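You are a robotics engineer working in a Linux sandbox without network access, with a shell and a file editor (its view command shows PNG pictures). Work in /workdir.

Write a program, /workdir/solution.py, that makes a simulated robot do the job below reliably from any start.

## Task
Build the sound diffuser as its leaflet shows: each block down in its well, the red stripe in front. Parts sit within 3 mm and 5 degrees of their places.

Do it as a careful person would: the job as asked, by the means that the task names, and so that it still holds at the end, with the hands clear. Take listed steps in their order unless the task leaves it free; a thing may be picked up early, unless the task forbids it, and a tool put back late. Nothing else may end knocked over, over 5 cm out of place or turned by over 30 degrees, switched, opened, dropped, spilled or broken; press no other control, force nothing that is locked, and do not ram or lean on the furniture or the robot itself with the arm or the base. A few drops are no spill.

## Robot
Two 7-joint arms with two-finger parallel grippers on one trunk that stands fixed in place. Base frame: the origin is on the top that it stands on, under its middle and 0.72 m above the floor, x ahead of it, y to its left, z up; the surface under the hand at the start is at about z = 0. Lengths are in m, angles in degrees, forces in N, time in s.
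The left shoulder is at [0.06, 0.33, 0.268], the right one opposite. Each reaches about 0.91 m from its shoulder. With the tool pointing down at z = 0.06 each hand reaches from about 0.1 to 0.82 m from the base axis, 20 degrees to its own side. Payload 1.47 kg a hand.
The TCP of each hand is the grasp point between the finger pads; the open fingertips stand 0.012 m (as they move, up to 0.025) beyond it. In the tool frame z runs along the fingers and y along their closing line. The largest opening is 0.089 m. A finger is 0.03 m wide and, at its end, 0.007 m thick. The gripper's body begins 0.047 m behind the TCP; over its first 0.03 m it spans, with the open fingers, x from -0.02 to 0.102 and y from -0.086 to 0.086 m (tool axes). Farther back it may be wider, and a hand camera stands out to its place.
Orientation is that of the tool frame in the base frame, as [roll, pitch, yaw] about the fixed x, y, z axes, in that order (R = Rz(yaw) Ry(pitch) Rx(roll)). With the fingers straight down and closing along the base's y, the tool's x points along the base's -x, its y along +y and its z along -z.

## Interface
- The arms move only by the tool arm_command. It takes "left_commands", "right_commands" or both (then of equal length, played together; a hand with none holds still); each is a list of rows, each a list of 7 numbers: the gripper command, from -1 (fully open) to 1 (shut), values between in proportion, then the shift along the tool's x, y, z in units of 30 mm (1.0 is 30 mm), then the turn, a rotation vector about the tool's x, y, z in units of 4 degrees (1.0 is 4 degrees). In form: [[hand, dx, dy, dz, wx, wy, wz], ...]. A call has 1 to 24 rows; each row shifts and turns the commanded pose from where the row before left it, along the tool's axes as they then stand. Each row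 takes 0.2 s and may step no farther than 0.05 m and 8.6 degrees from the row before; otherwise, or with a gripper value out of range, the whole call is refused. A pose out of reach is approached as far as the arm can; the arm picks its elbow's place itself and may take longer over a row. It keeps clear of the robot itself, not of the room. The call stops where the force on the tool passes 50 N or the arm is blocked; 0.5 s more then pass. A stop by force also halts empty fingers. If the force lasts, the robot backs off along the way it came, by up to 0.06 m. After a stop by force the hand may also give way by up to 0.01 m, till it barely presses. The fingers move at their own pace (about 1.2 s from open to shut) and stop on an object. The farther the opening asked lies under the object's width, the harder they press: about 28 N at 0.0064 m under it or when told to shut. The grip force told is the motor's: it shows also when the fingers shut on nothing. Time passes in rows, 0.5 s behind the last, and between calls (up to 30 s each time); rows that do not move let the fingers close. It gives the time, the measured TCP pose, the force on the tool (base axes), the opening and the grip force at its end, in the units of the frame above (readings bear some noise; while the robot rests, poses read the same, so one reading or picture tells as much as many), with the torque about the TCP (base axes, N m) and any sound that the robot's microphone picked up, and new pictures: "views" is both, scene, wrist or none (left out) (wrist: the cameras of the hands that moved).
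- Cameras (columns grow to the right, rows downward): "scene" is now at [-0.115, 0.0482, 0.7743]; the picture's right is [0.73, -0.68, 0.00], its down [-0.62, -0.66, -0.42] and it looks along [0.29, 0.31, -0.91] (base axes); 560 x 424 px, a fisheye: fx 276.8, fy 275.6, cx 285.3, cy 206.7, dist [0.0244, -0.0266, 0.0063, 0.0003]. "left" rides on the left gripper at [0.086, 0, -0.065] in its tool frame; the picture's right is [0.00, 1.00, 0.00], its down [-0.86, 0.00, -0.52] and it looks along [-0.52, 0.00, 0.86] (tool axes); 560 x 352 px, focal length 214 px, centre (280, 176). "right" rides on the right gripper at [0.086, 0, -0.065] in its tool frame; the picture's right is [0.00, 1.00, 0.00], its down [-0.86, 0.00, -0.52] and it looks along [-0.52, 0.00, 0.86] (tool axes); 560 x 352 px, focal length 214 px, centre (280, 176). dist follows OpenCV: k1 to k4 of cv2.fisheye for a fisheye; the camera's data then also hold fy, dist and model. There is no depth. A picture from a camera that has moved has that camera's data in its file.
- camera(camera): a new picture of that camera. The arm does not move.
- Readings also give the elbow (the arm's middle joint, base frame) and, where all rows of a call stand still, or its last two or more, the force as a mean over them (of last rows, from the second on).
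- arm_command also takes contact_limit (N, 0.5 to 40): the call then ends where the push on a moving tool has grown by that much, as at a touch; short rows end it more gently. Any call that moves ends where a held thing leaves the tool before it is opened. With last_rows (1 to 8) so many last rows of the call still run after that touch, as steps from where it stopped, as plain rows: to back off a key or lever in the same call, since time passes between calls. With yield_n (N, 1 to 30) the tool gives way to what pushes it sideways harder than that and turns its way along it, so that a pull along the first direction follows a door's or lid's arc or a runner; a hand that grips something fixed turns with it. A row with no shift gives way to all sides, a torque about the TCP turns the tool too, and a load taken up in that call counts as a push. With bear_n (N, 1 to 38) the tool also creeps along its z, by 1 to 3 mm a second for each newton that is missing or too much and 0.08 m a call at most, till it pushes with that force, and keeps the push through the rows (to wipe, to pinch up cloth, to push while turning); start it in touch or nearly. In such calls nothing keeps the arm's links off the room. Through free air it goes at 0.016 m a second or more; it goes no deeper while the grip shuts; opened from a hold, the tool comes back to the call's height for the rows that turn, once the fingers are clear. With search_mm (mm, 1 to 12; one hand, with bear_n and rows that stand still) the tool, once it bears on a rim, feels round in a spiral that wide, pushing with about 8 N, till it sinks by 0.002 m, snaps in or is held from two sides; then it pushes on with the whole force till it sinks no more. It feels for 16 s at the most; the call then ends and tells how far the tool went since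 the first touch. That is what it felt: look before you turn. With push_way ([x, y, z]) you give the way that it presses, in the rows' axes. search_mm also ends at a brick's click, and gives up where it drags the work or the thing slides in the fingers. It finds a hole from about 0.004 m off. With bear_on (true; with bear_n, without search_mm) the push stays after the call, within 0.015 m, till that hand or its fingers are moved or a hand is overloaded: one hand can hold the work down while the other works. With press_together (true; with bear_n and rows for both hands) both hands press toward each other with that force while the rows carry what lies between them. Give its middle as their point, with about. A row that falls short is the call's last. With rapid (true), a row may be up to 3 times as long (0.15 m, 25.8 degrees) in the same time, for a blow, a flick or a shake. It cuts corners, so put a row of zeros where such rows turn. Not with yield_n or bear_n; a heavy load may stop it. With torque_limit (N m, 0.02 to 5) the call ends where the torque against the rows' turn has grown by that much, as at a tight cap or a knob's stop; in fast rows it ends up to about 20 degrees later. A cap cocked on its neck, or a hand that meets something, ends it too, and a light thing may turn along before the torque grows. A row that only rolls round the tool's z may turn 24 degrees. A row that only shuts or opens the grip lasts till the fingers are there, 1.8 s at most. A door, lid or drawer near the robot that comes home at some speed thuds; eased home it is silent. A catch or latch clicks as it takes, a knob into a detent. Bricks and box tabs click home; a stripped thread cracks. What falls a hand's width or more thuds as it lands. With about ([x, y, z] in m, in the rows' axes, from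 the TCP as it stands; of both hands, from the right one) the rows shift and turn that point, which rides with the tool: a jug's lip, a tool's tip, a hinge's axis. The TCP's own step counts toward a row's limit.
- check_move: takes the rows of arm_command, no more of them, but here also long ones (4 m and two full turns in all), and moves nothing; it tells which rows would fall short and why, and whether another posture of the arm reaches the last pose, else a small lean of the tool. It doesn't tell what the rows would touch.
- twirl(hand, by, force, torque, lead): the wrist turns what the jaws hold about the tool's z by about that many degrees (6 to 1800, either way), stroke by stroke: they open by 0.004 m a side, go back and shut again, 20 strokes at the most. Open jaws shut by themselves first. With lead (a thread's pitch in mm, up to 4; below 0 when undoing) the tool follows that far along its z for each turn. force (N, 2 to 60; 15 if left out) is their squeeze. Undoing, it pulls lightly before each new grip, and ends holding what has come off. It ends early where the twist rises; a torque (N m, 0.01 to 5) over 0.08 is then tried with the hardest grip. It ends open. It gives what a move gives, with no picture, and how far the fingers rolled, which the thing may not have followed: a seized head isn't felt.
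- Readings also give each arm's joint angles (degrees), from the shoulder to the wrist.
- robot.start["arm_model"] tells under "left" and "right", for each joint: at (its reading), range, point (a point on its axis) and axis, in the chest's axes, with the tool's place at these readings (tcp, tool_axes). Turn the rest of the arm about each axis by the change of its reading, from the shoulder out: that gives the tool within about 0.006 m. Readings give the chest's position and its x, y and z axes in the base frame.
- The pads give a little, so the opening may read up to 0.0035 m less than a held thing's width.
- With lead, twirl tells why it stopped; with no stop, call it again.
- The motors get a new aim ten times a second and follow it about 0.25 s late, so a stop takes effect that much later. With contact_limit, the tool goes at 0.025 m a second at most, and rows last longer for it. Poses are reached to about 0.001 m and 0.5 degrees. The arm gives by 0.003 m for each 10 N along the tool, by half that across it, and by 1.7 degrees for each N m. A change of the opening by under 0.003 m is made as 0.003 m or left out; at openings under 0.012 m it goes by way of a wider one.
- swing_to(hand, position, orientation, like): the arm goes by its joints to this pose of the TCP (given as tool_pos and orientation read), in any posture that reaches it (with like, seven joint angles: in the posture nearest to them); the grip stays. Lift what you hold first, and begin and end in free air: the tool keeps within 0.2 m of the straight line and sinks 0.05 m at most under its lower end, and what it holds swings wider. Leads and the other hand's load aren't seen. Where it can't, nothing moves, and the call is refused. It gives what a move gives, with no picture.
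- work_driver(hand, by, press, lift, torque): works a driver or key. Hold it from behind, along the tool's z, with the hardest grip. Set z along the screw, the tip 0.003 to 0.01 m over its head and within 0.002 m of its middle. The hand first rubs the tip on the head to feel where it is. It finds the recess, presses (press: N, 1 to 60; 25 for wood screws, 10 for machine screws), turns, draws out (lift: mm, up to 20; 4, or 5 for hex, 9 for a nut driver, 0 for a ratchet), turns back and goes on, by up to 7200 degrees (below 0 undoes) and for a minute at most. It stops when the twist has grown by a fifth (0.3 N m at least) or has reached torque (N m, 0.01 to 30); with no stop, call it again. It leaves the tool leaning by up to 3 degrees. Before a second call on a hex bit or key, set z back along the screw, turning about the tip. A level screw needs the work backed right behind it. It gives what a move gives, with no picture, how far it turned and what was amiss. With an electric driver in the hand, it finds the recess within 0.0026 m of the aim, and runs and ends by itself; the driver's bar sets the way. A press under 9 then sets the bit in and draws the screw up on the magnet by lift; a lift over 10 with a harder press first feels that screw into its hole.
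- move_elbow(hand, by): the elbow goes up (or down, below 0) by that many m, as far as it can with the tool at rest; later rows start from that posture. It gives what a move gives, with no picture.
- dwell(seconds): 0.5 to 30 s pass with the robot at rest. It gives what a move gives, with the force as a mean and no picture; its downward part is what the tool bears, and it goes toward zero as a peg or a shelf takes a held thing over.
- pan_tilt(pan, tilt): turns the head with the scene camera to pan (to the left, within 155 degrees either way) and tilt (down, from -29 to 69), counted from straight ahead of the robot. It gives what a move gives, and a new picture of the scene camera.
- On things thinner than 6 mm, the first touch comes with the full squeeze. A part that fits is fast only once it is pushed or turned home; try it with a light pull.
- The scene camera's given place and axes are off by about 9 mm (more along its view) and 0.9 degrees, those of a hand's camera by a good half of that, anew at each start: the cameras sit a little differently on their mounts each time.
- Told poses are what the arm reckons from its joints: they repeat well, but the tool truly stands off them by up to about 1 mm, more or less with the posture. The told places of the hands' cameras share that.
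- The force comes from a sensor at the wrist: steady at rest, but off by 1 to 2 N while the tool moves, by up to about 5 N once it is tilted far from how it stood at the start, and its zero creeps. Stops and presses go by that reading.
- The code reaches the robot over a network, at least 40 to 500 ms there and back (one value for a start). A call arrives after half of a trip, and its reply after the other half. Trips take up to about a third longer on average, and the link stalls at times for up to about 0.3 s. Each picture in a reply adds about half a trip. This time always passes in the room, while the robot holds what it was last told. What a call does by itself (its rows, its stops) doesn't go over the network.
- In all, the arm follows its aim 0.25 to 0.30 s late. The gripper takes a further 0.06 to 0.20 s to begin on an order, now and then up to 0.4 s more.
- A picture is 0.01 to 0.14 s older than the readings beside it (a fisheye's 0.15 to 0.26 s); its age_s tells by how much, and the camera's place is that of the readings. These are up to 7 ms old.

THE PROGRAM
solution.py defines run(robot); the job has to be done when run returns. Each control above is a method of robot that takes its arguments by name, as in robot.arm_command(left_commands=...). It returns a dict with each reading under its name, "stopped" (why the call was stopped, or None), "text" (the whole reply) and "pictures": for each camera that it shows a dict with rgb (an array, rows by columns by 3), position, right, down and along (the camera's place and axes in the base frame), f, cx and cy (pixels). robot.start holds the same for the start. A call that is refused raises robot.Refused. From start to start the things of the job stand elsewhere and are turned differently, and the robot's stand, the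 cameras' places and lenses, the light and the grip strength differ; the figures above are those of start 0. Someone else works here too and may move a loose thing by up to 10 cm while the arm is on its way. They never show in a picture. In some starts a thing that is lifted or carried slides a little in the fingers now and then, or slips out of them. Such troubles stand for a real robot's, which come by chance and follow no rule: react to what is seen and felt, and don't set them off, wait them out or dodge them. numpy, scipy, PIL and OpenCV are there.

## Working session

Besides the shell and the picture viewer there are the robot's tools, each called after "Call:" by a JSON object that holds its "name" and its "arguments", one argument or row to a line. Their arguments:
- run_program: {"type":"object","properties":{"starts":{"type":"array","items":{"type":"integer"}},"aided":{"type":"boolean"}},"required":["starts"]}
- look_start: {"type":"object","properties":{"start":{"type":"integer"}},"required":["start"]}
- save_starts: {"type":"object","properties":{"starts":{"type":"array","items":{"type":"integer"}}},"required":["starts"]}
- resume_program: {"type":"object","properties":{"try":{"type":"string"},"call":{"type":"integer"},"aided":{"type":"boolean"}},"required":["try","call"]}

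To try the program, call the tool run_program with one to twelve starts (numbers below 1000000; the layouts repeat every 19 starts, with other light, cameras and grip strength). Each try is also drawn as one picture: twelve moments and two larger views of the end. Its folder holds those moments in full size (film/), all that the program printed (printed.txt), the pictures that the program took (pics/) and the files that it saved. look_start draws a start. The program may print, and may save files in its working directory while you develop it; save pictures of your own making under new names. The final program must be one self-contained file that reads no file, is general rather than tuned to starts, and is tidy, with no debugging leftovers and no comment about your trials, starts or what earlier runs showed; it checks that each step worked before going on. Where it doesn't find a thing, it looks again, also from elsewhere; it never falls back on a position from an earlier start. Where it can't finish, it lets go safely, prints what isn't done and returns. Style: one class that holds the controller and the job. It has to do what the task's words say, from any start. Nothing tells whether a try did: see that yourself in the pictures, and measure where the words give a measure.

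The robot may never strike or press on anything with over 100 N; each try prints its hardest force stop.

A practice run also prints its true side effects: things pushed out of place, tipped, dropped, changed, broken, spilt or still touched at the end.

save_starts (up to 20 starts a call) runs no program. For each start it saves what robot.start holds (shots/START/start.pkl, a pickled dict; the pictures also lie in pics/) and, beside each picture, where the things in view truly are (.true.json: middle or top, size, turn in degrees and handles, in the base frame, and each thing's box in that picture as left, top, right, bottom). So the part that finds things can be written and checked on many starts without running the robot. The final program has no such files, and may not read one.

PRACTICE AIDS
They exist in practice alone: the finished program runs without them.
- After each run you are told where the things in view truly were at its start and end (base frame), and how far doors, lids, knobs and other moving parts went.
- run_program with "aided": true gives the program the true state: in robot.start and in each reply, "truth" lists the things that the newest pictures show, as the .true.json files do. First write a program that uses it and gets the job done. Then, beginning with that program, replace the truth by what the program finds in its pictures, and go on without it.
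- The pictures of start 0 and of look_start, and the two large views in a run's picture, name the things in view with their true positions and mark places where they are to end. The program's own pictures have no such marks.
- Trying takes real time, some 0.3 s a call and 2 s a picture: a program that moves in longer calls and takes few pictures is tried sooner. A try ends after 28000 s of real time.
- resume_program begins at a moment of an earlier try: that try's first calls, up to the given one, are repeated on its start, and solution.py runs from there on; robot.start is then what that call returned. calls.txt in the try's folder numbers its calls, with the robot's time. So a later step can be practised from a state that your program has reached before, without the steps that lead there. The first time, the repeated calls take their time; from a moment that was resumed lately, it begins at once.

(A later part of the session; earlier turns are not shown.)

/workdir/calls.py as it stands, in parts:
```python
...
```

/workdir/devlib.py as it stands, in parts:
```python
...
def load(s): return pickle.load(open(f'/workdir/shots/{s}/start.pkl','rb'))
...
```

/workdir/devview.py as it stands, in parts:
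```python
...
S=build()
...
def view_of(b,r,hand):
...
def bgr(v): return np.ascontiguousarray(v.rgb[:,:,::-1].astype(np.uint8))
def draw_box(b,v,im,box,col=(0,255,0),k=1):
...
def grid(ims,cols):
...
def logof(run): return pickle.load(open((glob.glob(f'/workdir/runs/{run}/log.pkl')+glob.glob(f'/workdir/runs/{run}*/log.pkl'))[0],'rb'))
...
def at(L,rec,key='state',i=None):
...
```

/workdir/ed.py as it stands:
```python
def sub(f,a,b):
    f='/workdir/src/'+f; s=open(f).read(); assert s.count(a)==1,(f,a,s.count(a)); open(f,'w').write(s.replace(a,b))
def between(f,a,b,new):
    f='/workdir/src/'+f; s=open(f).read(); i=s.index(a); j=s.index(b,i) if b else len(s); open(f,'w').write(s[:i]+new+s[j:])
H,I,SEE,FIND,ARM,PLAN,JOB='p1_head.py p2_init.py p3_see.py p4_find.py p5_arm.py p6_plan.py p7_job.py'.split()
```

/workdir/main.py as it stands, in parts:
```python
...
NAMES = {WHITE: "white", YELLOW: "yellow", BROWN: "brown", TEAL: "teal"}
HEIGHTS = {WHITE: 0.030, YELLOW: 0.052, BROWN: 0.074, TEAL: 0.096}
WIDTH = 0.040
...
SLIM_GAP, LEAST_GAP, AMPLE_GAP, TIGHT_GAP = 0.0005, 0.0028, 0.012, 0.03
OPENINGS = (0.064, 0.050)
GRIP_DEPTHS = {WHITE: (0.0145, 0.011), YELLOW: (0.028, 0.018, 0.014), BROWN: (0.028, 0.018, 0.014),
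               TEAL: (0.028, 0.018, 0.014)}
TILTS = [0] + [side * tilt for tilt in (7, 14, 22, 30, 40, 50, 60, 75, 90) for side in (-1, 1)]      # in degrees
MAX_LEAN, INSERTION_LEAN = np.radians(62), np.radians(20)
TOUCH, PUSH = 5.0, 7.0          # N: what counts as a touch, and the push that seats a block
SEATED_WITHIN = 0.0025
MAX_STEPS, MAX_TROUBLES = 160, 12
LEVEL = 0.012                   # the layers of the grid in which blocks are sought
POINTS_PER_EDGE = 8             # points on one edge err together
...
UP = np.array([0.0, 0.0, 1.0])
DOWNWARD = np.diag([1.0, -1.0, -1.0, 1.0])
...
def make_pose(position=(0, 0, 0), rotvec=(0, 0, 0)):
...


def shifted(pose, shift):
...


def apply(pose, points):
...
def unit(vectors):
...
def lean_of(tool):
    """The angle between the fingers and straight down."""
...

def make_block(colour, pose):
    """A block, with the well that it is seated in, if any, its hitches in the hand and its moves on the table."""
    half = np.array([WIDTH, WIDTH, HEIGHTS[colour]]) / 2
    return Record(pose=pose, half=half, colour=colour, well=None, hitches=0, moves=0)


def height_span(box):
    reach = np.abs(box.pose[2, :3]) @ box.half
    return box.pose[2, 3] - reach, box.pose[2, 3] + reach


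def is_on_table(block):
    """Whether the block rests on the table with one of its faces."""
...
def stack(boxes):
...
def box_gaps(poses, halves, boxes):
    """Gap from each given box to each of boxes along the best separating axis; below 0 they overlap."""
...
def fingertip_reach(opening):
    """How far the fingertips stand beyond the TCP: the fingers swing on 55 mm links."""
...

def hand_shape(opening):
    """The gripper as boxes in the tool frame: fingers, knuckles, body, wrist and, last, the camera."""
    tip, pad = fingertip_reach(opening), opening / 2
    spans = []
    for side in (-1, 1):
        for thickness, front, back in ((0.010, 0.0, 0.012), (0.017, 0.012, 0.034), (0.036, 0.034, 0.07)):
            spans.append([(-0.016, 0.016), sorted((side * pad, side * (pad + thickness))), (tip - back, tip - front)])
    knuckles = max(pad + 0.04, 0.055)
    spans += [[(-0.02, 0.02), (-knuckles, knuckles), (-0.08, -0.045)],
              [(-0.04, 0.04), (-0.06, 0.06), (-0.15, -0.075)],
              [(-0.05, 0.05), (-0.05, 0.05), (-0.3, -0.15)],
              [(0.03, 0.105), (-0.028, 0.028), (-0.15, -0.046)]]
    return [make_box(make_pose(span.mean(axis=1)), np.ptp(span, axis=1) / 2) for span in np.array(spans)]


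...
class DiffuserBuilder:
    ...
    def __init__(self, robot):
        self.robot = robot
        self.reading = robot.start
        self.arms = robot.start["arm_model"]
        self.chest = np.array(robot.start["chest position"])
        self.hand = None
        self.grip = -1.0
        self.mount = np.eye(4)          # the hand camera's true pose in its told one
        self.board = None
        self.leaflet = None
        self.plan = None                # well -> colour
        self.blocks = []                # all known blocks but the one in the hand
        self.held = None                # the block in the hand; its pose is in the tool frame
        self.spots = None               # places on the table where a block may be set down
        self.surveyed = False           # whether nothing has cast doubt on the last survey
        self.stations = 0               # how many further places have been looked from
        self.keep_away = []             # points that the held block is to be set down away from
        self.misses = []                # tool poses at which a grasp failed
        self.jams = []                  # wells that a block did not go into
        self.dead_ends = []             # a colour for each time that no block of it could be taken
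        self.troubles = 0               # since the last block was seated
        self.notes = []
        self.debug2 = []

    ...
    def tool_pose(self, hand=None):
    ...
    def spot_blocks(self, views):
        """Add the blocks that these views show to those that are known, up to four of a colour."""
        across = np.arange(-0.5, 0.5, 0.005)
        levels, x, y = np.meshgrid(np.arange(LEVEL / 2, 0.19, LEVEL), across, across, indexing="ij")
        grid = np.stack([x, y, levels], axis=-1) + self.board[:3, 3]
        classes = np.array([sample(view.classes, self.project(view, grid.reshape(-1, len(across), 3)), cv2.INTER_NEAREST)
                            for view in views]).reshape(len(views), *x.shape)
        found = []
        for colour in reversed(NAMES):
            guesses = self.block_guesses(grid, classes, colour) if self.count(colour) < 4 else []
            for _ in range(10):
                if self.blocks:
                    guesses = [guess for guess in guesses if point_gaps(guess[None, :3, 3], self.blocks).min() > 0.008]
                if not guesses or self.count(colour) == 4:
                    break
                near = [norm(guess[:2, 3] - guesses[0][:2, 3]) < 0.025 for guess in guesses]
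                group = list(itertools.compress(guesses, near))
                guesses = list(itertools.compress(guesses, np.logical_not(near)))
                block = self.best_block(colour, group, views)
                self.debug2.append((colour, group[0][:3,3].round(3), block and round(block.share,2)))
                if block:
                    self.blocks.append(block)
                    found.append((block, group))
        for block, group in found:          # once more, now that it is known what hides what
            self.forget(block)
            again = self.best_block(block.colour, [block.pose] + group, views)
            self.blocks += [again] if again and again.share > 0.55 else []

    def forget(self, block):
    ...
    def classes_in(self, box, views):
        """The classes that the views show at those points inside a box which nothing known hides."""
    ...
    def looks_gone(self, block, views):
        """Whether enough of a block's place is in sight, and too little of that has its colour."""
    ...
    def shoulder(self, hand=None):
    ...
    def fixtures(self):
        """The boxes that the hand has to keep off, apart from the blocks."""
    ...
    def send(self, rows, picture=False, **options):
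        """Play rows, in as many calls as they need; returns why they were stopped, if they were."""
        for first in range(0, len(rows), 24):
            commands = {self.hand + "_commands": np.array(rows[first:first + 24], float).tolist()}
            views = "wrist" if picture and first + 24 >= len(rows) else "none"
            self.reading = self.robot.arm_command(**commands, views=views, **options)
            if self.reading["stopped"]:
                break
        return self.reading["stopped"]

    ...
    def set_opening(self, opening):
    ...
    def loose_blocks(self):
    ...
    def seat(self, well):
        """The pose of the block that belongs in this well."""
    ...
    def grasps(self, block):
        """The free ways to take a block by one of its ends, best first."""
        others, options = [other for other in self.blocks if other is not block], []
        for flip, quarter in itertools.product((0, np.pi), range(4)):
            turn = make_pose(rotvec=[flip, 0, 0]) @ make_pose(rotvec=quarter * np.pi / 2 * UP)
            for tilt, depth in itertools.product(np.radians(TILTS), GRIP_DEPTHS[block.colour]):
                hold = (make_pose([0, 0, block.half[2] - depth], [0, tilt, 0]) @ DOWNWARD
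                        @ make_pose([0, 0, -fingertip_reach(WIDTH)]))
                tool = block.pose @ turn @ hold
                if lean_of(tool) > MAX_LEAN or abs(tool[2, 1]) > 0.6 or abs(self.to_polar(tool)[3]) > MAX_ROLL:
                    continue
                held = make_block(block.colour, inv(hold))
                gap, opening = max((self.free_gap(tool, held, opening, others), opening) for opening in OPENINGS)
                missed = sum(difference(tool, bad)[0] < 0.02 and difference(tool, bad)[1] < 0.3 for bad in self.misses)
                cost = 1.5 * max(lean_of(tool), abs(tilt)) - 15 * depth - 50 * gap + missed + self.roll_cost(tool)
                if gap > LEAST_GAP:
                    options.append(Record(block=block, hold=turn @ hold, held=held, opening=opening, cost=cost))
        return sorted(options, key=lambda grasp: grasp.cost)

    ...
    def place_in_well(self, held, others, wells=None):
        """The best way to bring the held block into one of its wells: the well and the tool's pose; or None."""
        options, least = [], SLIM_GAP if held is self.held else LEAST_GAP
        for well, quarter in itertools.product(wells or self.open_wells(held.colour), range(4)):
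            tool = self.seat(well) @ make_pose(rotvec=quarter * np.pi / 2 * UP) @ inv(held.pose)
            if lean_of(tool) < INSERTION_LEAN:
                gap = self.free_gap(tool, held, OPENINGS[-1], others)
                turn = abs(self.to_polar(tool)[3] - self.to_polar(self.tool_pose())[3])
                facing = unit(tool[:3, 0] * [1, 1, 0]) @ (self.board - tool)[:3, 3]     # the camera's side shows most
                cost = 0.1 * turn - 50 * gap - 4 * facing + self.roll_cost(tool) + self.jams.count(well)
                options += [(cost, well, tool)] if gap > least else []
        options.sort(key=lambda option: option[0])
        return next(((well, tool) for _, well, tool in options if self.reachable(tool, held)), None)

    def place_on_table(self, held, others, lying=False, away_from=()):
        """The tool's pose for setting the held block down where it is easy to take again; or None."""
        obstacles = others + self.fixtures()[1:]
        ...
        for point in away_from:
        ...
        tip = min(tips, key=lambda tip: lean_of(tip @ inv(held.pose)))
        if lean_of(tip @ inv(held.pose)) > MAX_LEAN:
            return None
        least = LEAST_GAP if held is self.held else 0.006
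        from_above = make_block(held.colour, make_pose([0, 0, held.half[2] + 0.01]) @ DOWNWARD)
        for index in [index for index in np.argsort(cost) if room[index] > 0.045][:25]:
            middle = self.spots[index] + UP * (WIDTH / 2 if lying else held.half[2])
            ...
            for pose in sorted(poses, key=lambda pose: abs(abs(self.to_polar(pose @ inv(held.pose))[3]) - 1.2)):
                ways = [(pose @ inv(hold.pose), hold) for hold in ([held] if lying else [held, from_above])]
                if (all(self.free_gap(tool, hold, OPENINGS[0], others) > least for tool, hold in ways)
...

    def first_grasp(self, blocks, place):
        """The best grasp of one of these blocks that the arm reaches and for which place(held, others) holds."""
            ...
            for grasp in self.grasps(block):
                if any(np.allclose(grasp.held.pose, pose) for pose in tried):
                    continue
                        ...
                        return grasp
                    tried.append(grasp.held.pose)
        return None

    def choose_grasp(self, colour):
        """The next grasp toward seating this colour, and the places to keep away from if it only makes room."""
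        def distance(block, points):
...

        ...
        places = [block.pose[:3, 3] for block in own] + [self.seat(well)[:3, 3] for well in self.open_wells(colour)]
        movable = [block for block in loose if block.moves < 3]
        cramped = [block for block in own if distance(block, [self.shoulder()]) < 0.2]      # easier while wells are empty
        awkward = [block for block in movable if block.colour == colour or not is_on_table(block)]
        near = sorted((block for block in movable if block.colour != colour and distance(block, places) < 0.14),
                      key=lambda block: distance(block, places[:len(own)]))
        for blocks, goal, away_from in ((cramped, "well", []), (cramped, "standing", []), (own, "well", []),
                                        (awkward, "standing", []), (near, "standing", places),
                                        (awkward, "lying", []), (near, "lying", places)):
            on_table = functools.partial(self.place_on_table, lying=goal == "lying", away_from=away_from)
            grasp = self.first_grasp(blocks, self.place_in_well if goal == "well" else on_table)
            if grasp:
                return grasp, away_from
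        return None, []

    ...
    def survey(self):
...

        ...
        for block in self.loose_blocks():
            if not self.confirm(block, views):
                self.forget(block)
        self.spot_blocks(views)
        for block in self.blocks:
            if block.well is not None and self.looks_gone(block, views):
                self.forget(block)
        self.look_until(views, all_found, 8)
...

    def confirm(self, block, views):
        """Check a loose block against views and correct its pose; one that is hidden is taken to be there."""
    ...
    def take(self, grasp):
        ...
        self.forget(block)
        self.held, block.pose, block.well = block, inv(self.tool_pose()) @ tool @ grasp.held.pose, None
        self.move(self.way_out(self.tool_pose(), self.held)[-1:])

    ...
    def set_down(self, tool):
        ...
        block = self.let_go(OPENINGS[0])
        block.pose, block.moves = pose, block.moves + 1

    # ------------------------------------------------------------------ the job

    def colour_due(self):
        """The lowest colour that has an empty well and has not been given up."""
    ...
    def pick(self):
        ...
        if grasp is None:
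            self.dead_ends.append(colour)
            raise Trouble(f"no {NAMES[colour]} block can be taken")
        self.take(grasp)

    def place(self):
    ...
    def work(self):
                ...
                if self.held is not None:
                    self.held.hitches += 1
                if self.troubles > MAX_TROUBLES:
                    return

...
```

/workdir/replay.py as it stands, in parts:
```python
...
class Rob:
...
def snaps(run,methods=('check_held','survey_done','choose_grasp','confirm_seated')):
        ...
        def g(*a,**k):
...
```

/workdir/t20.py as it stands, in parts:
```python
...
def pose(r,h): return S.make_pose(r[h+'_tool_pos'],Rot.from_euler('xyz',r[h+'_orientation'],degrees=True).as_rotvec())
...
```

View /workdir/tmp.png

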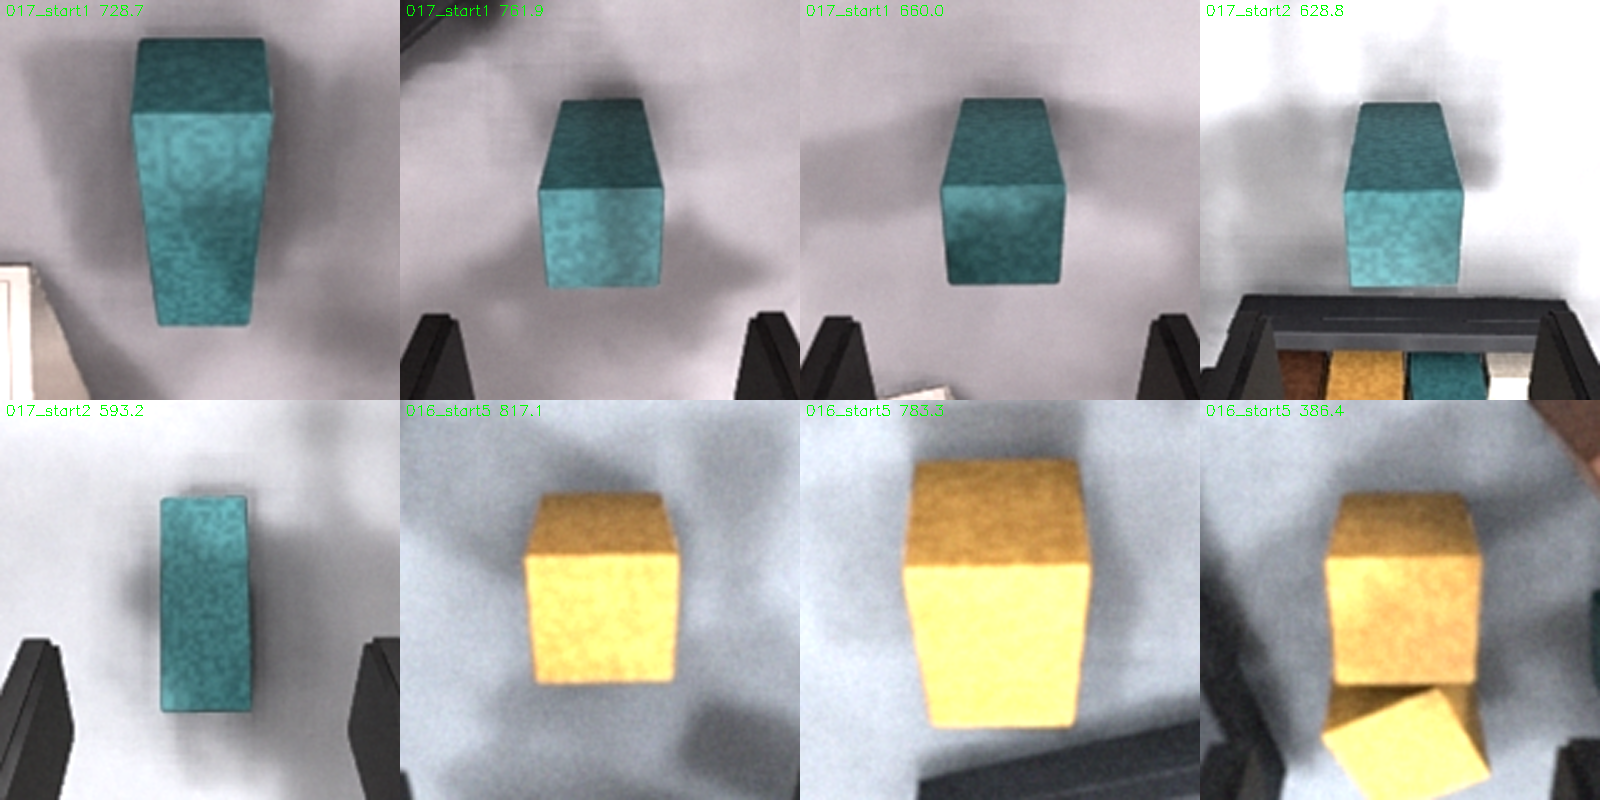

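```bash
cd /workdir && cat > t28.py <<'E'
from devview import *
import sys
for d in sorted(glob.glob('runs/01[1-9]_*/log.pkl')+glob.glob('runs/0[2-9]*/log.pkl')):
    L=pickle.load(open(d,'rb'))
    for i,(n,k,r) in enumerate(L):
        if isinstance(r,dict) and r.get('stopped') and 'left the tool' in r['stopped'] and 'truth' in r:
            h='left' if 'left_commands' in k or k.get('hand')=='left' else 'right'
            prev=[x for _,_,x in L[:i] if isinstance(x,dict) and 'time_s' in x][-1]
            p0,p1=np.array(prev[h+'_tool_pos']),np.array(r[h+'_tool_pos'])
            T0=prev['truth']; held=[t for t in T0 if np.linalg.norm(np.array(t['centre'])-p0)<0.06 and 'block' in t['name']]
            held.sort(key=lambda t:np.linalg.norm(np.array(t['centre'])-p0))
            later=[x for _,_,x in L[i+2:i+9] if isinstance(x,dict) and x.get('truth')]
            new=[t for x in later[-1:] for t in x['truth'] if 'block' in t['name'] and all(np.linalg.norm(np.array(t['centre'])-u['centre'])>0.004 for u in T0)]
            print(d.split('/')[1],i,r['time_s'],'from',p0,'stop',p1,[(t['name'][:6],t['yaw']) for t in held[:1]],'->',[(t['name'][:6],t['centre'],t['yaw'],t['tilt']) for t in new])
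E
python3 t28.py; grep -h "survey [a-z]\[\|lean [3-6]" runs/017_start[12]/notes.txt runs/016_start5/notes.txt | cut -c1-130 | uniq -f2
```

```text
014_start0 81 287.8 from [0.4822 0.1966 0.0486] stop [0.4832 0.1962 0.1649] [('yellow', 46.0)] -> [('yellow', [0.431, 0.192, 0.02], 49.0, 90)]
014_start0 192 688.9 from [0.5557 0.1462 0.1855] stop [0.557  0.1452 0.1855] [('brown ', -90.0)] -> [('brown ', [0.557, 0.147, 0.037], -167.0, 0)]
014_start0 221 781.6 from [0.5567 0.1451 0.0702] stop [0.5572 0.1446 0.187 ] [('brown ', 0.0)] -> [('brown ', [0.543, 0.201, 0.02], -34.0, 90)]
014_start12 124 431.8 from [ 0.3035 -0.2419  0.1639] stop [ 0.3448 -0.324   0.165 ] [('yellow', 120.0)] -> [('white ', [0.254, -0.497, 0.041], -84.0, 0), ('white ', [0.38, -0.44, 0.041], 6.0, 0), ('yellow', [0.293, -0.449, 0.052], 96.0, 0), ('yellow', [0.321, -0.275, 0.026], 117.0, 0), ('yellow', [0.373, -0.606, 0.026], -107.0, 0), ('brown ', [0.441, -0.617, 0.037], -90.0, 0), ('brown ', [0.342, -0.679, 0.037], -25.0, 0)]
014_start12 261 901.7 from [ 0.3619 -0.4365  0.0728] stop [ 0.3623 -0.4359  0.16  ] [('white ', 8.0)] -> [('white ', [0.361, -0.426, 0.053], -42.0, 1), ('teal d', [0.507, -0.101, 0.048], -73.0, 0)]
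014_start12 282 977.7 from [ 0.3595 -0.4281  0.0857] stop [ 0.3594 -0.4278  0.1596] [('white ', -42.0)] -> [('white ', [0.381, -0.423, 0.053], -33.0, 0), ('brown ', [0.441, -0.617, 0.037], -90.0, 0), ('brown ', [0.342, -0.679, 0.037], -25.0, 0)]
014_start12 379 1285.6 from [ 0.3405 -0.6805  0.0796] stop [ 0.3406 -0.6795  0.2006] [('brown ', -25.0)] -> [('white ', [0.231, -0.498, 0.041], -82.0, 0), ('brown ', [0.418, -0.648, 0.02], -77.0, 90)]
014_start5 115 396.0 from [0.4963 0.6287 0.0701] stop [0.4956 0.629  0.1909] [('brown ', 73.0)] -> [('brown ', [0.46, 0.587, 0.02], -91.0, 90)]
014_start5 128 433.9 from [0.4472 0.3988 0.073 ] stop [0.4489 0.4056 0.1642] [('white ', 173.0)] -> [('white ', [0.444, 0.398, 0.046], 171.0, 20)]
014_start5 162 550.9 from [0.5383 0.1676 0.1611] stop [0.5376 0.1685 0.1534] [('white ', 0.0)] -> [('white ', [0.551, 0.124, 0.015], -12.0, 0)]
014_start9 188 702.7 from [0.5648 0.6132 0.3104] stop [0.5886 0.4439 0.3097] [('white ', -81.0)] -> [('white ', [0.716, 1.141, -0.7], -95.0, 0), ('white ', [0.596, 0.385, 0.041], -179.0, 0)]
016_start5 135 393.9 from [0.4927 0.2283 0.0578] stop [0.4925 0.2297 0.1743] [('yellow', -116.0)] -> [('yellow', [0.565, 0.233, 0.02], -60.0, 90)]
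016_start5 179 505.1 from [0.493  0.5636 0.1638] stop [0.4988 0.5566 0.1639] [] -> [('yellow', [0.491, 0.563, 0.026], 83.0, 0)]
016_start9 98 274.4 from [0.6241 0.5476 0.1641] stop [0.6082 0.4185 0.1645] [('yellow', 100.0)] -> [('yellow', [0.623, 0.512, 0.026], 98.0, 0), ('teal d', [0.344, 0.64, 0.048], 103.0, 0)]
017_start1 314 668.3 from [0.4929 0.0802 0.092 ] stop [0.4923 0.0803 0.2338] [('teal d', 74.0)] -> [('teal d', [0.378, 0.088, 0.02], 89.0, 90)]
017_start2 217 444.6 from [0.363  0.1545 0.2118] stop [0.4443 0.2816 0.2119] [('teal d', -48.0)] -> [('teal d', [0.43, 0.15, 0.02], -171.0, 90)]
[712] survey t[0.378 0.088 0.02 ]90 views 6 count 16
[729] take teal at [0.377  0.0884 0.02  ] moved 1.0 lean 30 heading 33 open 0.064 cost 0.55
[755] set down at [0.559 0.209 0.048] high -0.2 lean 60
[488] survey t[0.429 0.15  0.02 ]90 views 6 count 16
[593] take teal at [0.4298 0.1502 0.02  ] moved 1.0 lean 40 heading -77 open 0.064 cost 0.40
[623] set down at [0.531 0.581 0.048] high 0.9 lean 50
[418] survey y[0.565 0.233 0.02 ]90 views 6 count 16
[529] survey y[0.566 0.233 0.02 ]90 views 6 count 16
[661] take yellow at [0.5655 0.2326 0.02  ] moved 1.0 lean 40 heading 42 open 0.064 cost 0.40
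[690] survey y[0.566 0.233 0.02 ]90 views 6 count 16
[783] take yellow at [0.5395 0.2047 0.02  ] moved 1.2 lean 30 heading -104 open 0.064 cost 0.88
[808] set down at [0.518 0.205 0.026] high 1.5 lean 60
```

```bash
cd /workdir && python3 calls.py 017_start1 730 738 | cut -c1-120; python3 calls.py 017_start2 594 603 | cut -c1-120;  python3 calls.py 016_start5 702 708 | cut -c1-120; python3 calls.py 016_start5 714 720 | cut -c1-120; python3 calls.py 016_start5 784 792 | cut -c1-120; python3 calls.py 017_start2 438 446 | cut -c1-120; grep -l "lean [3-6]" runs/01[2-5]*/notes.txt; for r in 014_start0 014_start5 014_start12; do grep "lean [3-6]" runs/$r/notes.txt; python3 - <<E
from devview import *
L=logof('$r'); last=None
for n,k,r in L:
    if isinstance(r,dict) and r.get('truth'):
        c=[(t['name'][:6],t['tilt']//45) for t in r['truth'] if t['tilt']>170]
        if c!=last: print(r.get('time_s'),c)
        last=c
E
done
```

```text
346 735.4 arm_c 8  cont=5.0  [0.409, 0.0876, 0.0398] [-180, 30, -1] F [-0.1, -0.2, 0.8] o 0.0636 j [20, 29, 9, 112, 10, 
347 737.6 arm_c 1   [0.409, 0.0877, 0.04] [-180, 30, -1] F [0.1, -0.2, 0.8] o 0.04 j [20, 28, 9, 112, 10, 67, 22] 
296 599.7 arm_c 8  cont=5.0  [0.4349, 0.1845, 0.0381] [-180, -40, -98] F [-0.7, 0.2, -1.1] o 0.064 j [1, 14, 4, 139, 59,
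297 601.1 arm_c 1   [0.4349, 0.1845, 0.0382] [-180, -40, -98] F [-0.9, 0.1, -0.8] o 0.04 j [1, 14, 4, 139, 59, 47, -143]
298 602.6 arm_c 4   [0.4344, 0.1854, 0.18] [180, -40, -98] F [-1.0, 0.2, -1.9] o 0.04 j [0, -6, 2, 138, 46, 63, -123] 
243 706.1 arm_c 7  cont=5.0  [0.5548, 0.2248, 0.0425] [180, -15, 30] F [0.2, 0.0, -0.4] o 0.0639 j [-113, -31, 130, 129,
247 718.2 arm_c 7  cont=5.0  [0.5323, 0.1926, 0.0428] [180, -15, 60] F [0.6, 0.2, 0.0] o 0.04 j [-100, -39, 121, 125, 32
248 719.4 arm_c 1   [0.5323, 0.1926, 0.0428] [180, -15, 60] F [0.4, 0.2, -0.3] o 0.0639 j [-100, -39, 121, 125, 32, 36, 
268 788.6 arm_c 7  cont=5.0  [0.5341, 0.1962, 0.0403] [-180, 30, -120] F [0.5, 0.3, -0.4] o 0.0639 j [-31, 46, 65, 120, 
269 790.5 arm_c 1   [0.5341, 0.1962, 0.0405] [-180, 30, -120] F [0.6, 0.1, -0.3] o 0.04 j [-31, 46, 65, 120, -80, 73, -4
270 791.8 arm_c 3   [0.5344, 0.1963, 0.1564] [-180, 30, -120] F [0.8, 0.4, -1.1] o 0.04 j [-42, 35, 81, 119, -67, 79, -5
214 440.4 arm_c 4  cont=5.0  [0.3639, 0.1537, 0.0916] [-180, 0, -48] F [0.3, 0.4, -0.2] o 0.064 j [30, -9, 0, 152, 0, 37
215 441.9 arm_c 1   [0.3639, 0.1538, 0.0917] [-180, 0, -48] F [0.6, 0.4, -0.1] o 0.04 j [30, -9, 0, 152, 0, 37, -17] 
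216 443.1 arm_c 3   [0.363, 0.1545, 0.2118] [180, 0, -48] F [0.6, 0.4, -1.0] o 0.04 j [30, -22, 0, 142, 0, 61, -18] 
217 444.6 arm_c 6   [0.4443, 0.2816, 0.2119] [179, 0, -17] F [0.2, 0.6, -0.5] o 0.0 j [16, -15, -9, 135, -2, 60, -8] sto
runs/014_start0/notes.txt
runs/014_start12/notes.txt
runs/014_start5/notes.txt
runs/014_start6/notes.txt
runs/014_start9/notes.txt
[153] take white at [0.7091 0.6727 0.015 ] moved 1.0 lean 30 heading -33 open 0.064 cost 0.07
[175] set down at [0.676 0.326 0.015] high -1.7 lean 30
[818] take yellow at [0.4307 0.1921 0.02  ] moved 0.9 lean 30 heading -21 open 0.064 cost 0.55
[842] set down at [0.416 0.146 0.026] high 0.2 lean 60
[1074] take brown at [0.5442 0.2012 0.02  ] moved 0.6 lean 40 heading 73 open 0.064 cost 0.40
[1096] set down at [0.476 0.166 0.037] high -0.2 lean 50
0.0 []
833.6 [('yellow', 4)]
874.5 [('yellow', 3)]
881.0 [('yellow', 4)]
1089.8 [('yellow', 4), ('brown ', 3)]
1096.1 [('yellow', 4), ('brown ', 4)]
1137.0 [('yellow', 4), ('brown ', 3)]
1164.8 [('yellow', 4), ('brown ', 4)]
[426] take white at [0.4476 0.3969 0.0452] moved 2.3 lean 4 heading -17 open 0.064 cost -0.56
[496] take white at [0.5224 0.2981 0.0455] moved 0.7 lean 5 heading -4 open 0.064 cost -0.38
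[578] take white at [0.483  0.3506 0.0458] moved 2.7 lean 3 heading 80 open 0.05 cost -0.32
[607] take white at [0.583  0.4226 0.0461] moved 2.6 lean 4 heading -17 open 0.064 cost -0.29
[610] take white at [0.5822 0.4221 0.0453] moved 1.4 lean 3 heading -18 open 0.064 cost -0.50
[687] take white at [0.4435 0.3957 0.0496] moved 3.4 lean 3 heading -19 open 0.064 cost 0.13
[790] set down at [0.538 0.165 0.026] high 0.9 lean 3
[961] take white at [0.438  0.3879 0.0446] moved 1.0 lean 6 heading -19 open 0.064 cost -0.56
[1058] take white at [0.5723 0.4062 0.0451] moved 4.2 lean 5 heading -19 open 0.064 cost -0.55
[1207] take brown at [0.4615 0.5871 0.02  ] moved 0.8 lean 40 heading 58 open 0.05 cost 0.64
[1266] take white at [0.5699 0.4049 0.0457] moved 1.9 lean 4 heading -19 open 0.064 cost -0.56
[1303] take yellow at [0.4809 0.421  0.0558] moved 1.9 lean 5 heading -21 open 0.064 cost -0.77
0.0 []
[358] take white at [ 0.3349 -0.4067  0.0454] moved 1.6 lean 5 heading -70 open 0.05 cost -0.41
[504] take white at [ 0.328  -0.3989  0.0441] moved 5.7 lean 5 heading -70 open 0.064 cost -0.58
[508] take white at [ 0.3299 -0.3965  0.0453] moved 1.6 lean 3 heading 20 open 0.064 cost -0.30
[510] take white at [ 0.3299 -0.3972  0.0452] moved 0.2 lean 3 heading 20 open 0.064 cost -0.37
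[549] take white at [ 0.3736 -0.4396  0.0449] moved 1.2 lean 3 heading 27 open 0.05 cost -0.34
[682] take white at [ 0.2749 -0.3631  0.0447] moved 0.6 lean 3 heading -75 open 0.064 cost -0.57
[855] take white at [ 0.315  -0.3995  0.0443] moved 1.4 lean 3 heading -68 open 0.064 cost -0.60
[894] take white at [ 0.3632 -0.4374  0.0452] moved 3.0 lean 3 heading 28 open 0.064 cost -0.59
[932] take white at [ 0.2631 -0.3645  0.0445] moved 0.5 lean 3 heading -72 open 0.064 cost -0.28
[1011] take white at [ 0.2618 -0.3635  0.0448] moved 0.2 lean 3 heading 18 open 0.064 cost -0.31
[1048] take white at [ 0.3083 -0.3973  0.0456] moved 4.1 lean 3 heading 23 open 0.064 cost -0.51
[1318] take white at [ 0.3036 -0.4021  0.0456] moved 1.9 lean 4 heading -66 open 0.064 cost -0.55
0.0 []
```

```bash
cd /workdir && python3 calls.py 014_start0 819 828 | cut -c1-100; python3 calls.py 014_start0 1075 1084 | cut -c1-100; cat t10.py; cat replay.py
```

```text
233 824.2 arm_c 7  cont=5.0  [0.4379, 0.1858, 0.0405] [-180, 30, -41] F [0.2, 0.1, 0.2] o 0.0644 j [
234 826.2 arm_c 1   [0.4379, 0.1859, 0.0408] [-180, 30, -41] F [0.1, 0.2, 0.6] o 0.0399 j [10, 28, 1
235 827.8 arm_c 3   [0.4367, 0.1854, 0.156] [-180, 30, -41] F [0.4, 0.3, -0.9] o 0.0399 j [10, 16, 1
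299 1080.7 arm_c 7  cont=5.0  [0.5306, 0.1805, 0.0378] [180, -40, 56] F [0.1, 0.4, 0.1] o 0.0639 j [
300 1083.2 arm_c 1   [0.5308, 0.1809, 0.0379] [180, -40, 56] F [0.1, 0.3, 0.4] o 0.0399 j [58, 28, -
from t4 import *
import sys
for run in RUNS:
    b,R,V,T=prep(run,True); ok=b.spot_leaflet(V)
    if not ok: continue
    V=[view_of(b,r,b.hand) for r in R]; b.spot_blocks(V); b.mark_spots(); out=[]; t=time.time()
    while b.colour_due():
        c=b.colour_due(); t0=time.time(); g,away=b.choose_grasp(c)
        if g is None: out.append('STUCK'); break
        tool=g.block.pose@g.hold; b.forget(g.block); k=g.held
        pl=b.place_in_well(k,b.blocks) if k.colour==c else None
        tag='%s%.0f/%.0f/%.0f'%(S.NAMES[k.colour][0],np.degrees(S.lean_of(tool)),g.opening*1000,1000*(k.half[2]-(np.linalg.inv(k.pose)@[0,0,S.fingertip_reach(.04),1])[2]))
        if pl: k.well=pl[0]; k.pose=b.seat(pl[0])
        else: tl=b.place_on_table(k,b.blocks,False,away); k.pose=tl@k.pose; tag+='>'+str(k.pose[:2,3].round(2))
        b.blocks.append(k); out.append(tag+('(%.0fs)'%(time.time()-t0) if time.time()-t0>1.5 else ''))
        if len(out)>30: break
    print(run,len(b.spots),'%.0fs'%(time.time()-t),' '.join(out))
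"""Replay a run's own solution against its log; snapshot the state at chosen methods."""
import sys, glob, pickle, copy, importlib.util, io, contextlib, os
class Refused(Exception): pass
class End(BaseException): pass
class Rob:
    Refused=Refused
    def __init__(s,L): s.L=L; s.i=0; s.start=L[0][2]
    def __getattr__(s,name):
        def call(**kw):
            s.i+=1
            if s.i>=len(s.L): raise End
            assert s.L[s.i][0]==name,(s.i,name,s.L[s.i][0])
            if isinstance(s.L[s.i][2],str): raise Refused(s.L[s.i][2])
            return s.L[s.i][2]
        return call
def snaps(run,methods=('check_held','survey_done','choose_grasp','confirm_seated')):
    d=glob.glob(f'/workdir/runs/{run}')[0]; f=d+'/snaps.pkl'
    if os.path.exists(f): return pickle.load(open(f,'rb'))
    spec=importlib.util.spec_from_file_location('sol',d+'/solution.py'); M=importlib.util.module_from_spec(spec); spec.loader.exec_module(M)
    rob=Rob(pickle.load(open(d+'/log.pkl','rb'))); b=M.DiffuserBuilder(rob); out=[]
    def state(): return copy.deepcopy({k:v for k,v in vars(b).items() if k not in ('robot','reading','notes','debug2') and not callable(v)})
    def hook(name):
        f=getattr(b,name)
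        def g(*a,**k):
            rec=dict(name=name,i=rob.i,t=b.reading['time_s'],state=state()); out.append(rec)
            try: return f(*a,**k)
            finally: rec['after']=state(); rec['j']=rob.i
        setattr(b,name,g)
    for m in ('check_held','measure_held','survey','choose_grasp','take','insert','set_down'):
        if hasattr(b,m): hook(m)
    with contextlib.redirect_stdout(io.StringIO()):
        try: b.build()
        except End: pass
    pickle.dump(out,open(f,'wb')); return out
if __name__=='__main__':
    for r in sys.argv[1:]: print(r,len(snaps(r)))
```

```bash
cd /workdir && python3 - <<'E'
from ed import *
between(H,"def make_block(colour, pose):","def height_span",'''def make_block(colour, pose, top=0):
    """A block with its well, if it is seated, its hitches in the hand and its moves on the table.

    top is 1 if its z axis points to the end that stood uppermost, -1 if to the other one, else 0.
    """
    half = np.array([WIDTH, WIDTH, HEIGHTS[colour]]) / 2
    return Record(pose=pose, half=half, colour=colour, top=top, well=None, hitches=0, moves=0)


''')
sub(H,'''def hand_shape(opening):''','''def hold_pose(block, depth, tilt):
    """The tool's pose in a block's frame when the fingertips reach that deep over its end, tilted."""
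    return (make_pose([0, 0, block.half[2] - depth], [0, tilt, 0]) @ DOWNWARD
            @ make_pose([0, 0, -fingertip_reach(WIDTH)]))


def hand_shape(opening):''')
sub(PLAN,'''                hold = (make_pose([0, 0, block.half[2] - depth], [0, tilt, 0]) @ DOWNWARD
                        @ make_pose([0, 0, -fingertip_reach(WIDTH)]))
''','''                hold = hold_pose(block, depth, tilt)
''')
sub(PLAN,"held = make_block(block.colour, inv(hold))","held = make_block(block.colour, inv(hold), -block.top if flip else block.top)")
sub(PLAN,"            if lean_of(tool) < INSERTION_LEAN:","            if lean_of(tool) < INSERTION_LEAN and held.top >= 0:")
sub(PLAN,'''        if lean_of(tip @ inv(held.pose)) > MAX_LEAN:
            return None
        least = LEAST_GAP if held is self.held else 0.006
        from_above = make_block(held.colour, make_pose([0, 0, held.half[2] + 0.01]) @ DOWNWARD)
''','''        if lean_of(tip @ inv(held.pose)) > MAX_LEAN or (held.top < 0 and not lying):
            return None
        least = LEAST_GAP if held is self.held else 0.006
        by_top = [make_pose(rotvec=[np.pi * (held.top < 0), 0, 0]) @ hold_pose(held, 0.0145, tilt)
                  for tilt in ((-np.pi / 3, np.pi / 3) if lying else (0,))]
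        again = make_block(held.colour, inv(min(by_top, key=lambda hold: lean_of(tip @ hold))))
''')
sub(PLAN,"for hold in ([held] if lying else [held, from_above])]","for hold in (held, again)]")
sub(PLAN,"if any(np.allclose(grasp.held.pose, pose) for pose in tried):","if any(np.allclose(grasp.held.pose, held.pose) and grasp.held.top == held.top for held in tried):")
sub(PLAN,"tried.append(grasp.held.pose)","tried.append(grasp.held)")
sub(FIND,'''            self.blocks += [again] if again and again.share > 0.55 else []
''','''            if again and again.share > 0.55:
                again.top = self.top_of(again)
                self.blocks.append(again)

    def top_of(self, block):
        """Which end of a block stood uppermost. The ends look alike, but a block topples away from its foot."""
        axis = block.pose[:3, 2]
        if abs(axis[2]) > 0.7:
            return np.sign(axis[2])
        return np.sign(axis[:2] @ (block.pose[:2, 3] - self.feet.get(block.colour, block.pose[:2, 3])))

    def lose(self, block, pose):
        """Forget a block that has left this pose, but for where its foot was or pointed."""
        self.feet[block.colour] = apply(pose, [0, 0, -0.2 * block.top])[:2]
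        self.forget(block)
''')
sub(JOB,'''            if not self.confirm(block, views):
                self.forget(block)''','''            if not self.confirm(block, views):
                self.lose(block, block.pose)''')
sub(JOB,'''self.looks_gone(block, views):
                self.forget(block)''','''self.looks_gone(block, views):
                self.lose(block, block.pose)''')
sub(JOB,'''        self.held, block.pose, block.well = block, inv(self.tool_pose()) @ tool @ grasp.held.pose, None
''','''        self.held, block.top, block.well = block, grasp.held.top, None
        block.pose = inv(self.tool_pose()) @ tool @ grasp.held.pose
''')
sub(JOB,'''        block.pose, block.moves = pose, block.moves + 1
''','''        block.pose, block.moves = pose, block.moves + 1
        block.top *= block.moves < 2
''')
sub(JOB,'''            self.dead_ends.append(colour)
''','''            self.dead_ends.append(colour)
            for block in self.blocks:
                block.top = 0
''')
sub(JOB,'''            self.held = None
            self.set_opening(OPENINGS[0])
''','''            back = (self.set_out - self.tool_pose())[:3, 3]
            self.lose(self.held, shifted(self.tool_pose() @ self.held.pose, unit(back) * min(norm(back), OVERRUN)))
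            self.held = None
            self.set_opening(OPENINGS[0])
''')
sub(JOB,'''                    self.held.hitches += 1
''','''                    self.held.hitches, self.held.top = self.held.hitches + 1, 0
''')
sub(ARM,'''        for first in range(0, len(rows), 24):
''','''        self.set_out = self.tool_pose()
        for first in range(0, len(rows), 24):
''')
sub(I,'''        self.spots = None ''','''        self.set_out = None             # the tool's pose when the last rows began
        self.feet = {}                  # colour -> where the foot of the last lost block was
        self.spots = None ''')
sub(H,"SEATED_WITHIN = 0.0025\n","SEATED_WITHIN = 0.0025\nOVERRUN = 0.075                 # how far the hand goes on beyond a block that has slipped out\n")
E
cat > t29.py <<'E'
# offline planner test: topple one block at a random moment of the job, then plan to the end
from devview import *
import sys,time
def sim(b,rng,out):
    while b.colour_due():
        c=b.colour_due(); t0=time.time(); g,away=b.choose_grasp(c)
        if g is None:
            out.append('DEAD'); b.dead_ends.append(c)
            for k in b.blocks: k.top=0
            continue
        k=g.block; tool=k.pose@g.hold; b.forget(k); odd=abs(k.pose[2,2])<.9
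        if hasattr(k,'true') and k.true*(g.hold[:3,3]@[0,0,1]>0 or -1)<0: k.true=-1
        elif hasattr(k,'true'): k.true=1
        k.pose,k.top=g.held.pose,g.held.top; b.held=k
        pl=b.place_in_well(k,b.blocks) if k.colour==c else None
        tag='%s%.0f'%(S.NAMES[k.colour][0],np.degrees(S.lean_of(tool)))
        if pl: k.well=pl[0]; k.pose=b.seat(pl[0]); tag=tag+('!UPSIDE' if getattr(k,'true',1)<0 else '') if hasattr(k,'true') else ''
        else:
            import itertools
            for lying,aw in itertools.product((False,True),(away,[])):
                tl=b.place_on_table(k,b.blocks,lying,aw)
                if tl is not None: break
            k.pose=tl@k.pose; k.moves+=1; k.top*=k.moves<2; tag+=('_' if lying else '^')+('*' if hasattr(k,'true') else '')
        b.held=None; b.blocks.append(k); out.append(tag+('(%.0fs)'%(time.time()-t0) if time.time()-t0>4 else ''))
        if len(out)>40: break
rng=np.random.default_rng(int(sys.argv[1]))
for run in sys.argv[3:]:
    L=logof(run); SN=[s for s in snaps(run) if s['name']=='choose_grasp']
    for rep in range(int(sys.argv[2])):
        b=at(L,SN[rng.integers(len(SN))]); b.misses=[]; b.feet={}
        if any(abs(k.pose[2,2])<.9 for k in b.blocks): continue
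        for k in b.blocks: k.top=1
        own=[k for k in b.loose_blocks() if k.colour==b.colour_due()]; k=own[rng.integers(len(own))]; b.forget(k)
        for _ in range(500):
            a=rng.uniform(0,2*np.pi); f=rng.uniform(0,1)*(rng.uniform()<.4); p=k.pose[:3,3]*(1-f)+b.board[:3,3]*f
            P=S.make_pose([*(p[:2]+(k.half[2]+rng.uniform(.02,.05))*np.array([np.cos(a),np.sin(a)])),.02],[0,0,a+rng.normal()*.4])@S.make_pose(rotvec=[0,np.pi/2,0])
            n=S.make_block(k.colour,P,1)
            if S.box_gaps(*S.stack([n]),b.blocks+b.fixtures()[1:]).min()>0: break
        n.true=1; b.blocks.append(n); out=[]; t=time.time(); sim(b,rng,out)
        print(run,S.NAMES[k.colour],P[:2,3].round(2),'%.0fs'%(time.time()-t),' '.join(o for o in out if o),flush=True)
E
(python3 t29.py 1 5 017_start1 017_start3 017_start5 > o1.txt 2>&1 &  python3 t29.py 2 5 016_start6 016_start12 016_start9 > o2.txt 2>&1; wait) ; cat o1.txt o2.txt
```

```text
017_start1 yellow [0.72 0.44] 7s y40_* y30^* y0
017_start1 brown [0.56 0.06] 6s t0^ b40^* b0
017_start1 teal [0.53 0.14] 2s t40^* t0
017_start1 yellow [0.42 0.19] 13s t0^ b0^ t7^ t0^ y30^* y0
017_start1 teal [0.49 0.66] 4s t40_* t30^* t0
017_start3 white [0.68 0.64] 20s y0^ y0^ w40_* y0^ w40^*(4s) w0 b30^
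017_start3 teal [0.52 0.18] 3s t40_* t40^* t0
017_start3 yellow [0.7  0.38] 14s y40_* b0^ y50^* y0 b30^
017_start3 brown [0.67 0.02] 10s b30^ b40_* b30^* b0
017_start3 teal [0.53 0.02] 4s t40_* t40^* t0
017_start5 white [0.55 0.52] 33s y0^ b0^ y0^ b0^ y0^ y0^ y0^ y0^ w40_* w40_* w40_* DEAD DEAD DEAD
017_start5 brown [0.59 0.2 ] 8s b40_* b30^* b0
017_start5 yellow [0.44 0.55] 15s t0^ b0^ b0^ b0^ y30_* y50^* y0
017_start5 brown [0.65 0.23] 7s b40_* b30^* b0
017_start5 white [0.56 0.09] 29s b0^ t0^ b0^ y0^ w40_* y0^ t0^ w40_* w40^* w0 b0^
016_start6 teal [ 0.36 -0.66] 3s t40^* t0
016_start6 white [ 0.26 -0.71] 12s w40^* w0
016_start6 yellow [ 0.4  -0.29] 12s t0^ b0^ y50^* y0
016_start6 brown [ 0.41 -0.75] 4s b30^* b0
016_start6 white [ 0.22 -0.6 ] 23s w22^ y0^ y14^ b0^ w40_* b0^ w40_* w40^*(4s) w0!UPSIDE
016_start12 yellow [ 0.43 -0.62] 18s t0^ b0^ b0^ b0^ y40_* y40_* y30^* y0!UPSIDE
016_start12 teal [ 0.46 -0.05] 4s t40^* t0
016_start12 brown [ 0.27 -0.08] 8s t0^ b30^* b0
016_start12 white [ 0.21 -0.65] 15s y0^ b0^ w40^* w0 b0^
016_start12 teal [ 0.45 -0.78] 6s t40_* t30^* t0
016_start9 teal [ 0.4  -0.02] 3s t30^* t0
016_start9 brown [0.68 0.02] 7s b40_* b30^* b0
016_start9 yellow [0.59 0.51] 10s b0^ y30_* y30^* y0
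016_start9 brown [0.46 0.49] 6s b40^* b0
016_start9 yellow [0.54 0.62] 8s y30^* y0
```

```bash
cd /workdir && python3 - <<'E'
from ed import *
between(PLAN,"        by_top = [","        for index in [index for",'''        by_top = hold_pose(held, GRIP_DEPTHS[held.colour][-1], RIGHTING_TILT if lying else 0.0)
        holds = [make_pose(rotvec=[np.pi * (held.top < 0), 0, 0]) @ make_pose(rotvec=turn * UP) @ by_top
                 for turn in (0, np.pi)]
        again = make_block(held.colour, inv(min(holds, key=lambda hold: lean_of(tip @ hold))))
''')
sub(H,"MAX_LEAN, INSERTION_LEAN = np.radians(62), np.radians(20)\n","MAX_LEAN, INSERTION_LEAN = np.radians([62, 20])\nRIGHTING_TILT = np.radians(-50)  # a hold by which any lying block can be stood up\n")
between(PLAN,"        movable = [block for block in loose if block.moves < 3]","            on_table = functools",'''        cramped = [block for block in own if distance(block, [self.shoulder()]) < 0.2]
        awkward = [block for block in loose if block.colour == colour or not is_on_table(block)]
        fallen = [block for block in awkward if abs(block.pose[2, 2]) < 0.9]
        near = sorted((block for block in loose if block.colour != colour and distance(block, places) < 0.14),
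                      key=lambda block: distance(block, places[:len(own)]))
        choices = [(cramped, "well", 9), (cramped, "standing", 3),         # easier while the wells are empty
                   (own, "well", 9), (fallen, "standing", 9), (awkward, "standing", 3), (fallen, "lying", 1),
                   (near, "standing", 2), (awkward, "lying", 3), (near, "lying", 2), (near, "standing", 4)]
        for blocks, goal, most_moves in choices:
            away_from = places if blocks is near else []
''')
sub(PLAN,'''            grasp = self.first_grasp(blocks, self.place_in_well if goal == "well" else on_table)
''','''            grasp = self.first_grasp([block for block in blocks if block.moves < most_moves],
                                     self.place_in_well if goal == "well" else on_table)
''')
E
(python3 t29.py 1 5 017_start1 017_start3 017_start5 > o1.txt 2>&1 &  python3 t29.py 2 5 016_start6 016_start12 016_start9 > o2.txt 2>&1; wait) ; cat o1.txt o2.txt
```

```text
017_start1 yellow [0.72 0.44] 8s y40_* y30^* y0
017_start1 brown [0.56 0.06] 6s b15_* b40^* b0
017_start1 teal [0.53 0.14] 2s t40^* t0
017_start1 yellow [0.42 0.19] 9s y30_* y50^* y0
017_start1 teal [0.49 0.66] 5s t40_* t40^* t0
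017_start3 white [0.68 0.64] 15s w40_* w40^* w0 b30^
017_start3 teal [0.52 0.18] 3s t40_* t40^* t0
017_start3 yellow [0.7  0.38] 12s y40_* y50^* y0 b30^
017_start3 brown [0.67 0.02] 10s b30^ b40_* b40^* b0
017_start3 teal [0.53 0.02] 4s t40_* t40^* t0
017_start5 white [0.55 0.52] 13s w15_* w40^* w0 b0^
017_start5 brown [0.59 0.2 ] 8s b40_* b40^* b0
017_start5 yellow [0.44 0.55] 9s t0^ y30_* y50^* y0
017_start5 brown [0.65 0.23] 6s b40_* b40^* b0
017_start5 white [0.56 0.09] 13s w30_* w40^* w0 b0^
016_start6 teal [ 0.36 -0.66] 3s t40^* t0
016_start6 white [ 0.26 -0.71] 12s w40^* w0
016_start6 yellow [ 0.4  -0.29] 7s y15_* y50^* y0
016_start6 brown [ 0.41 -0.75] 4s b30^* b0
016_start6 white [ 0.22 -0.6 ] 14s w22^ w40_* w40^* w0
016_start12 yellow [ 0.43 -0.62] 7s y15_* y50^* y0
016_start12 teal [ 0.46 -0.05] 4s t40^* t0
016_start12 brown [ 0.27 -0.08] 7s b40_* b30^* b0
016_start12 white [ 0.21 -0.65] 11s w30^* w0 b0^
016_start12 teal [ 0.45 -0.78] 5s t40_* t30^* t0
016_start9 teal [ 0.4  -0.02] 2s t30^* t0
016_start9 brown [0.68 0.02] 8s b40_* b40^* b0
016_start9 yellow [0.59 0.51] 8s y30_* y50^* y0
016_start9 brown [0.46 0.49] 5s b40^* b0
016_start9 yellow [0.54 0.62] 6s y30^* y0
```

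```bash
cd /workdir && cat > t30.py <<'E'
from devview import *
import sys
ims=[]
for run in sys.argv[1:]:
    L=logof(run); SN=snaps(run); rows=[]
    for s in SN:
        if s['name'] not in('measure_held','survey'): continue
        if s['name']=='survey':
            if s['state']['plan'] is None: continue
            b=at(L,s,'after',s['j']); V=[view_of(b,r,b.hand) for n,k,r in L[s['i']+1:s['j']+1] if isinstance(r,dict) and r.get('pictures')]
        else:
            b=at(L,s,'after'); V=[view_of(b,L[s['i']][2],b.hand)]
        for k in b.blocks:
            c=b.classes_in(k,V)
            if len(c)>=8 and np.mean(c==k.colour)<0.55:
                print(run,s['name'],s['t'],S.NAMES[k.colour],k.well,np.bincount(c,minlength=8))
                if s['name']!='survey' and np.mean(c==k.colour)<0.35 and len(ims)<6:
                    im=bgr(V[0]); draw_box(b,V[0],im,k); ims.append(im)
if ims: cv2.imwrite('tmp.png',grid(ims,3))
E
python3 t30.py 016_start0 016_start6 016_start16 017_start3 017_start1 017_start2
```

```text
016_start0 measure_held 182.1 brown None [0 0 0 0 5 0 4 0]
016_start0 measure_held 621.2 white (1, 2) [ 0  0 14  0  4  0  0  0]
016_start0 measure_held 632.3 white (1, 2) [ 0  0 10  0  2  0  0  0]
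016_start6 measure_held 579.2 white (1, 2) [ 0  0 11  0  4  1  2  0]
016_start6 survey 590.7 white (1, 2) [ 0  0 18  0 18  0  0  0]
016_start16 measure_held 570.5 white (1, 2) [0 0 6 0 5 0 7 0]
017_start3 measure_held 550.0 white (1, 2) [ 0  0 10  0  5  0  0  0]
017_start3 measure_held 559.5 white (1, 2) [0 0 7 0 5 0 0 0]
017_start2 measure_held 574.3 white (1, 2) [0 0 9 0 6 0 0 0]
017_start2 measure_held 583.8 white (1, 2) [0 0 8 0 4 0 0 0]
```

```bash
cd /workdir && python3 - <<'E'
import cv2
im=cv2.imread('runs/016_start9/film.png'); print(im.shape)
cv2.imwrite('tmp.png',cv2.resize(im[600:],None,fx=1.3,fy=1.3,interpolation=cv2.INTER_CUBIC))
E
ls; ls look* 2>/dev/null | head
```

```text
(1000, 1280, 3)
base_dev.py
calls.py
colstat.py
devlib.py
devview.py
ed.py
ends.py
exp1.py
fit0.py
fit1.py
kin_dev.py
main.py
mk.sh
mkexp.py
o1.txt
o2.txt
pics
replay.py
runs
shots
solution.py
src
start0
summ.py
t1.py
t10.py
t11.py
t12.py
t13.py
t14.py
t15.py
t16.py
t17.py
t18.py
t19.py
t2.py
t20.py
t21.py
t22.py
t23.py
t24.py
t25.py
t26.py
t27.py
t28.py
t29.py
t3.py
t30.py
t4.py
t5.py
t6.py
t7.py
t8.py
t9.py
tail_collect.py
tail_dev.py
tail_rec.py
tmp
tmp.png
tools_mont.py
zoom.py
```

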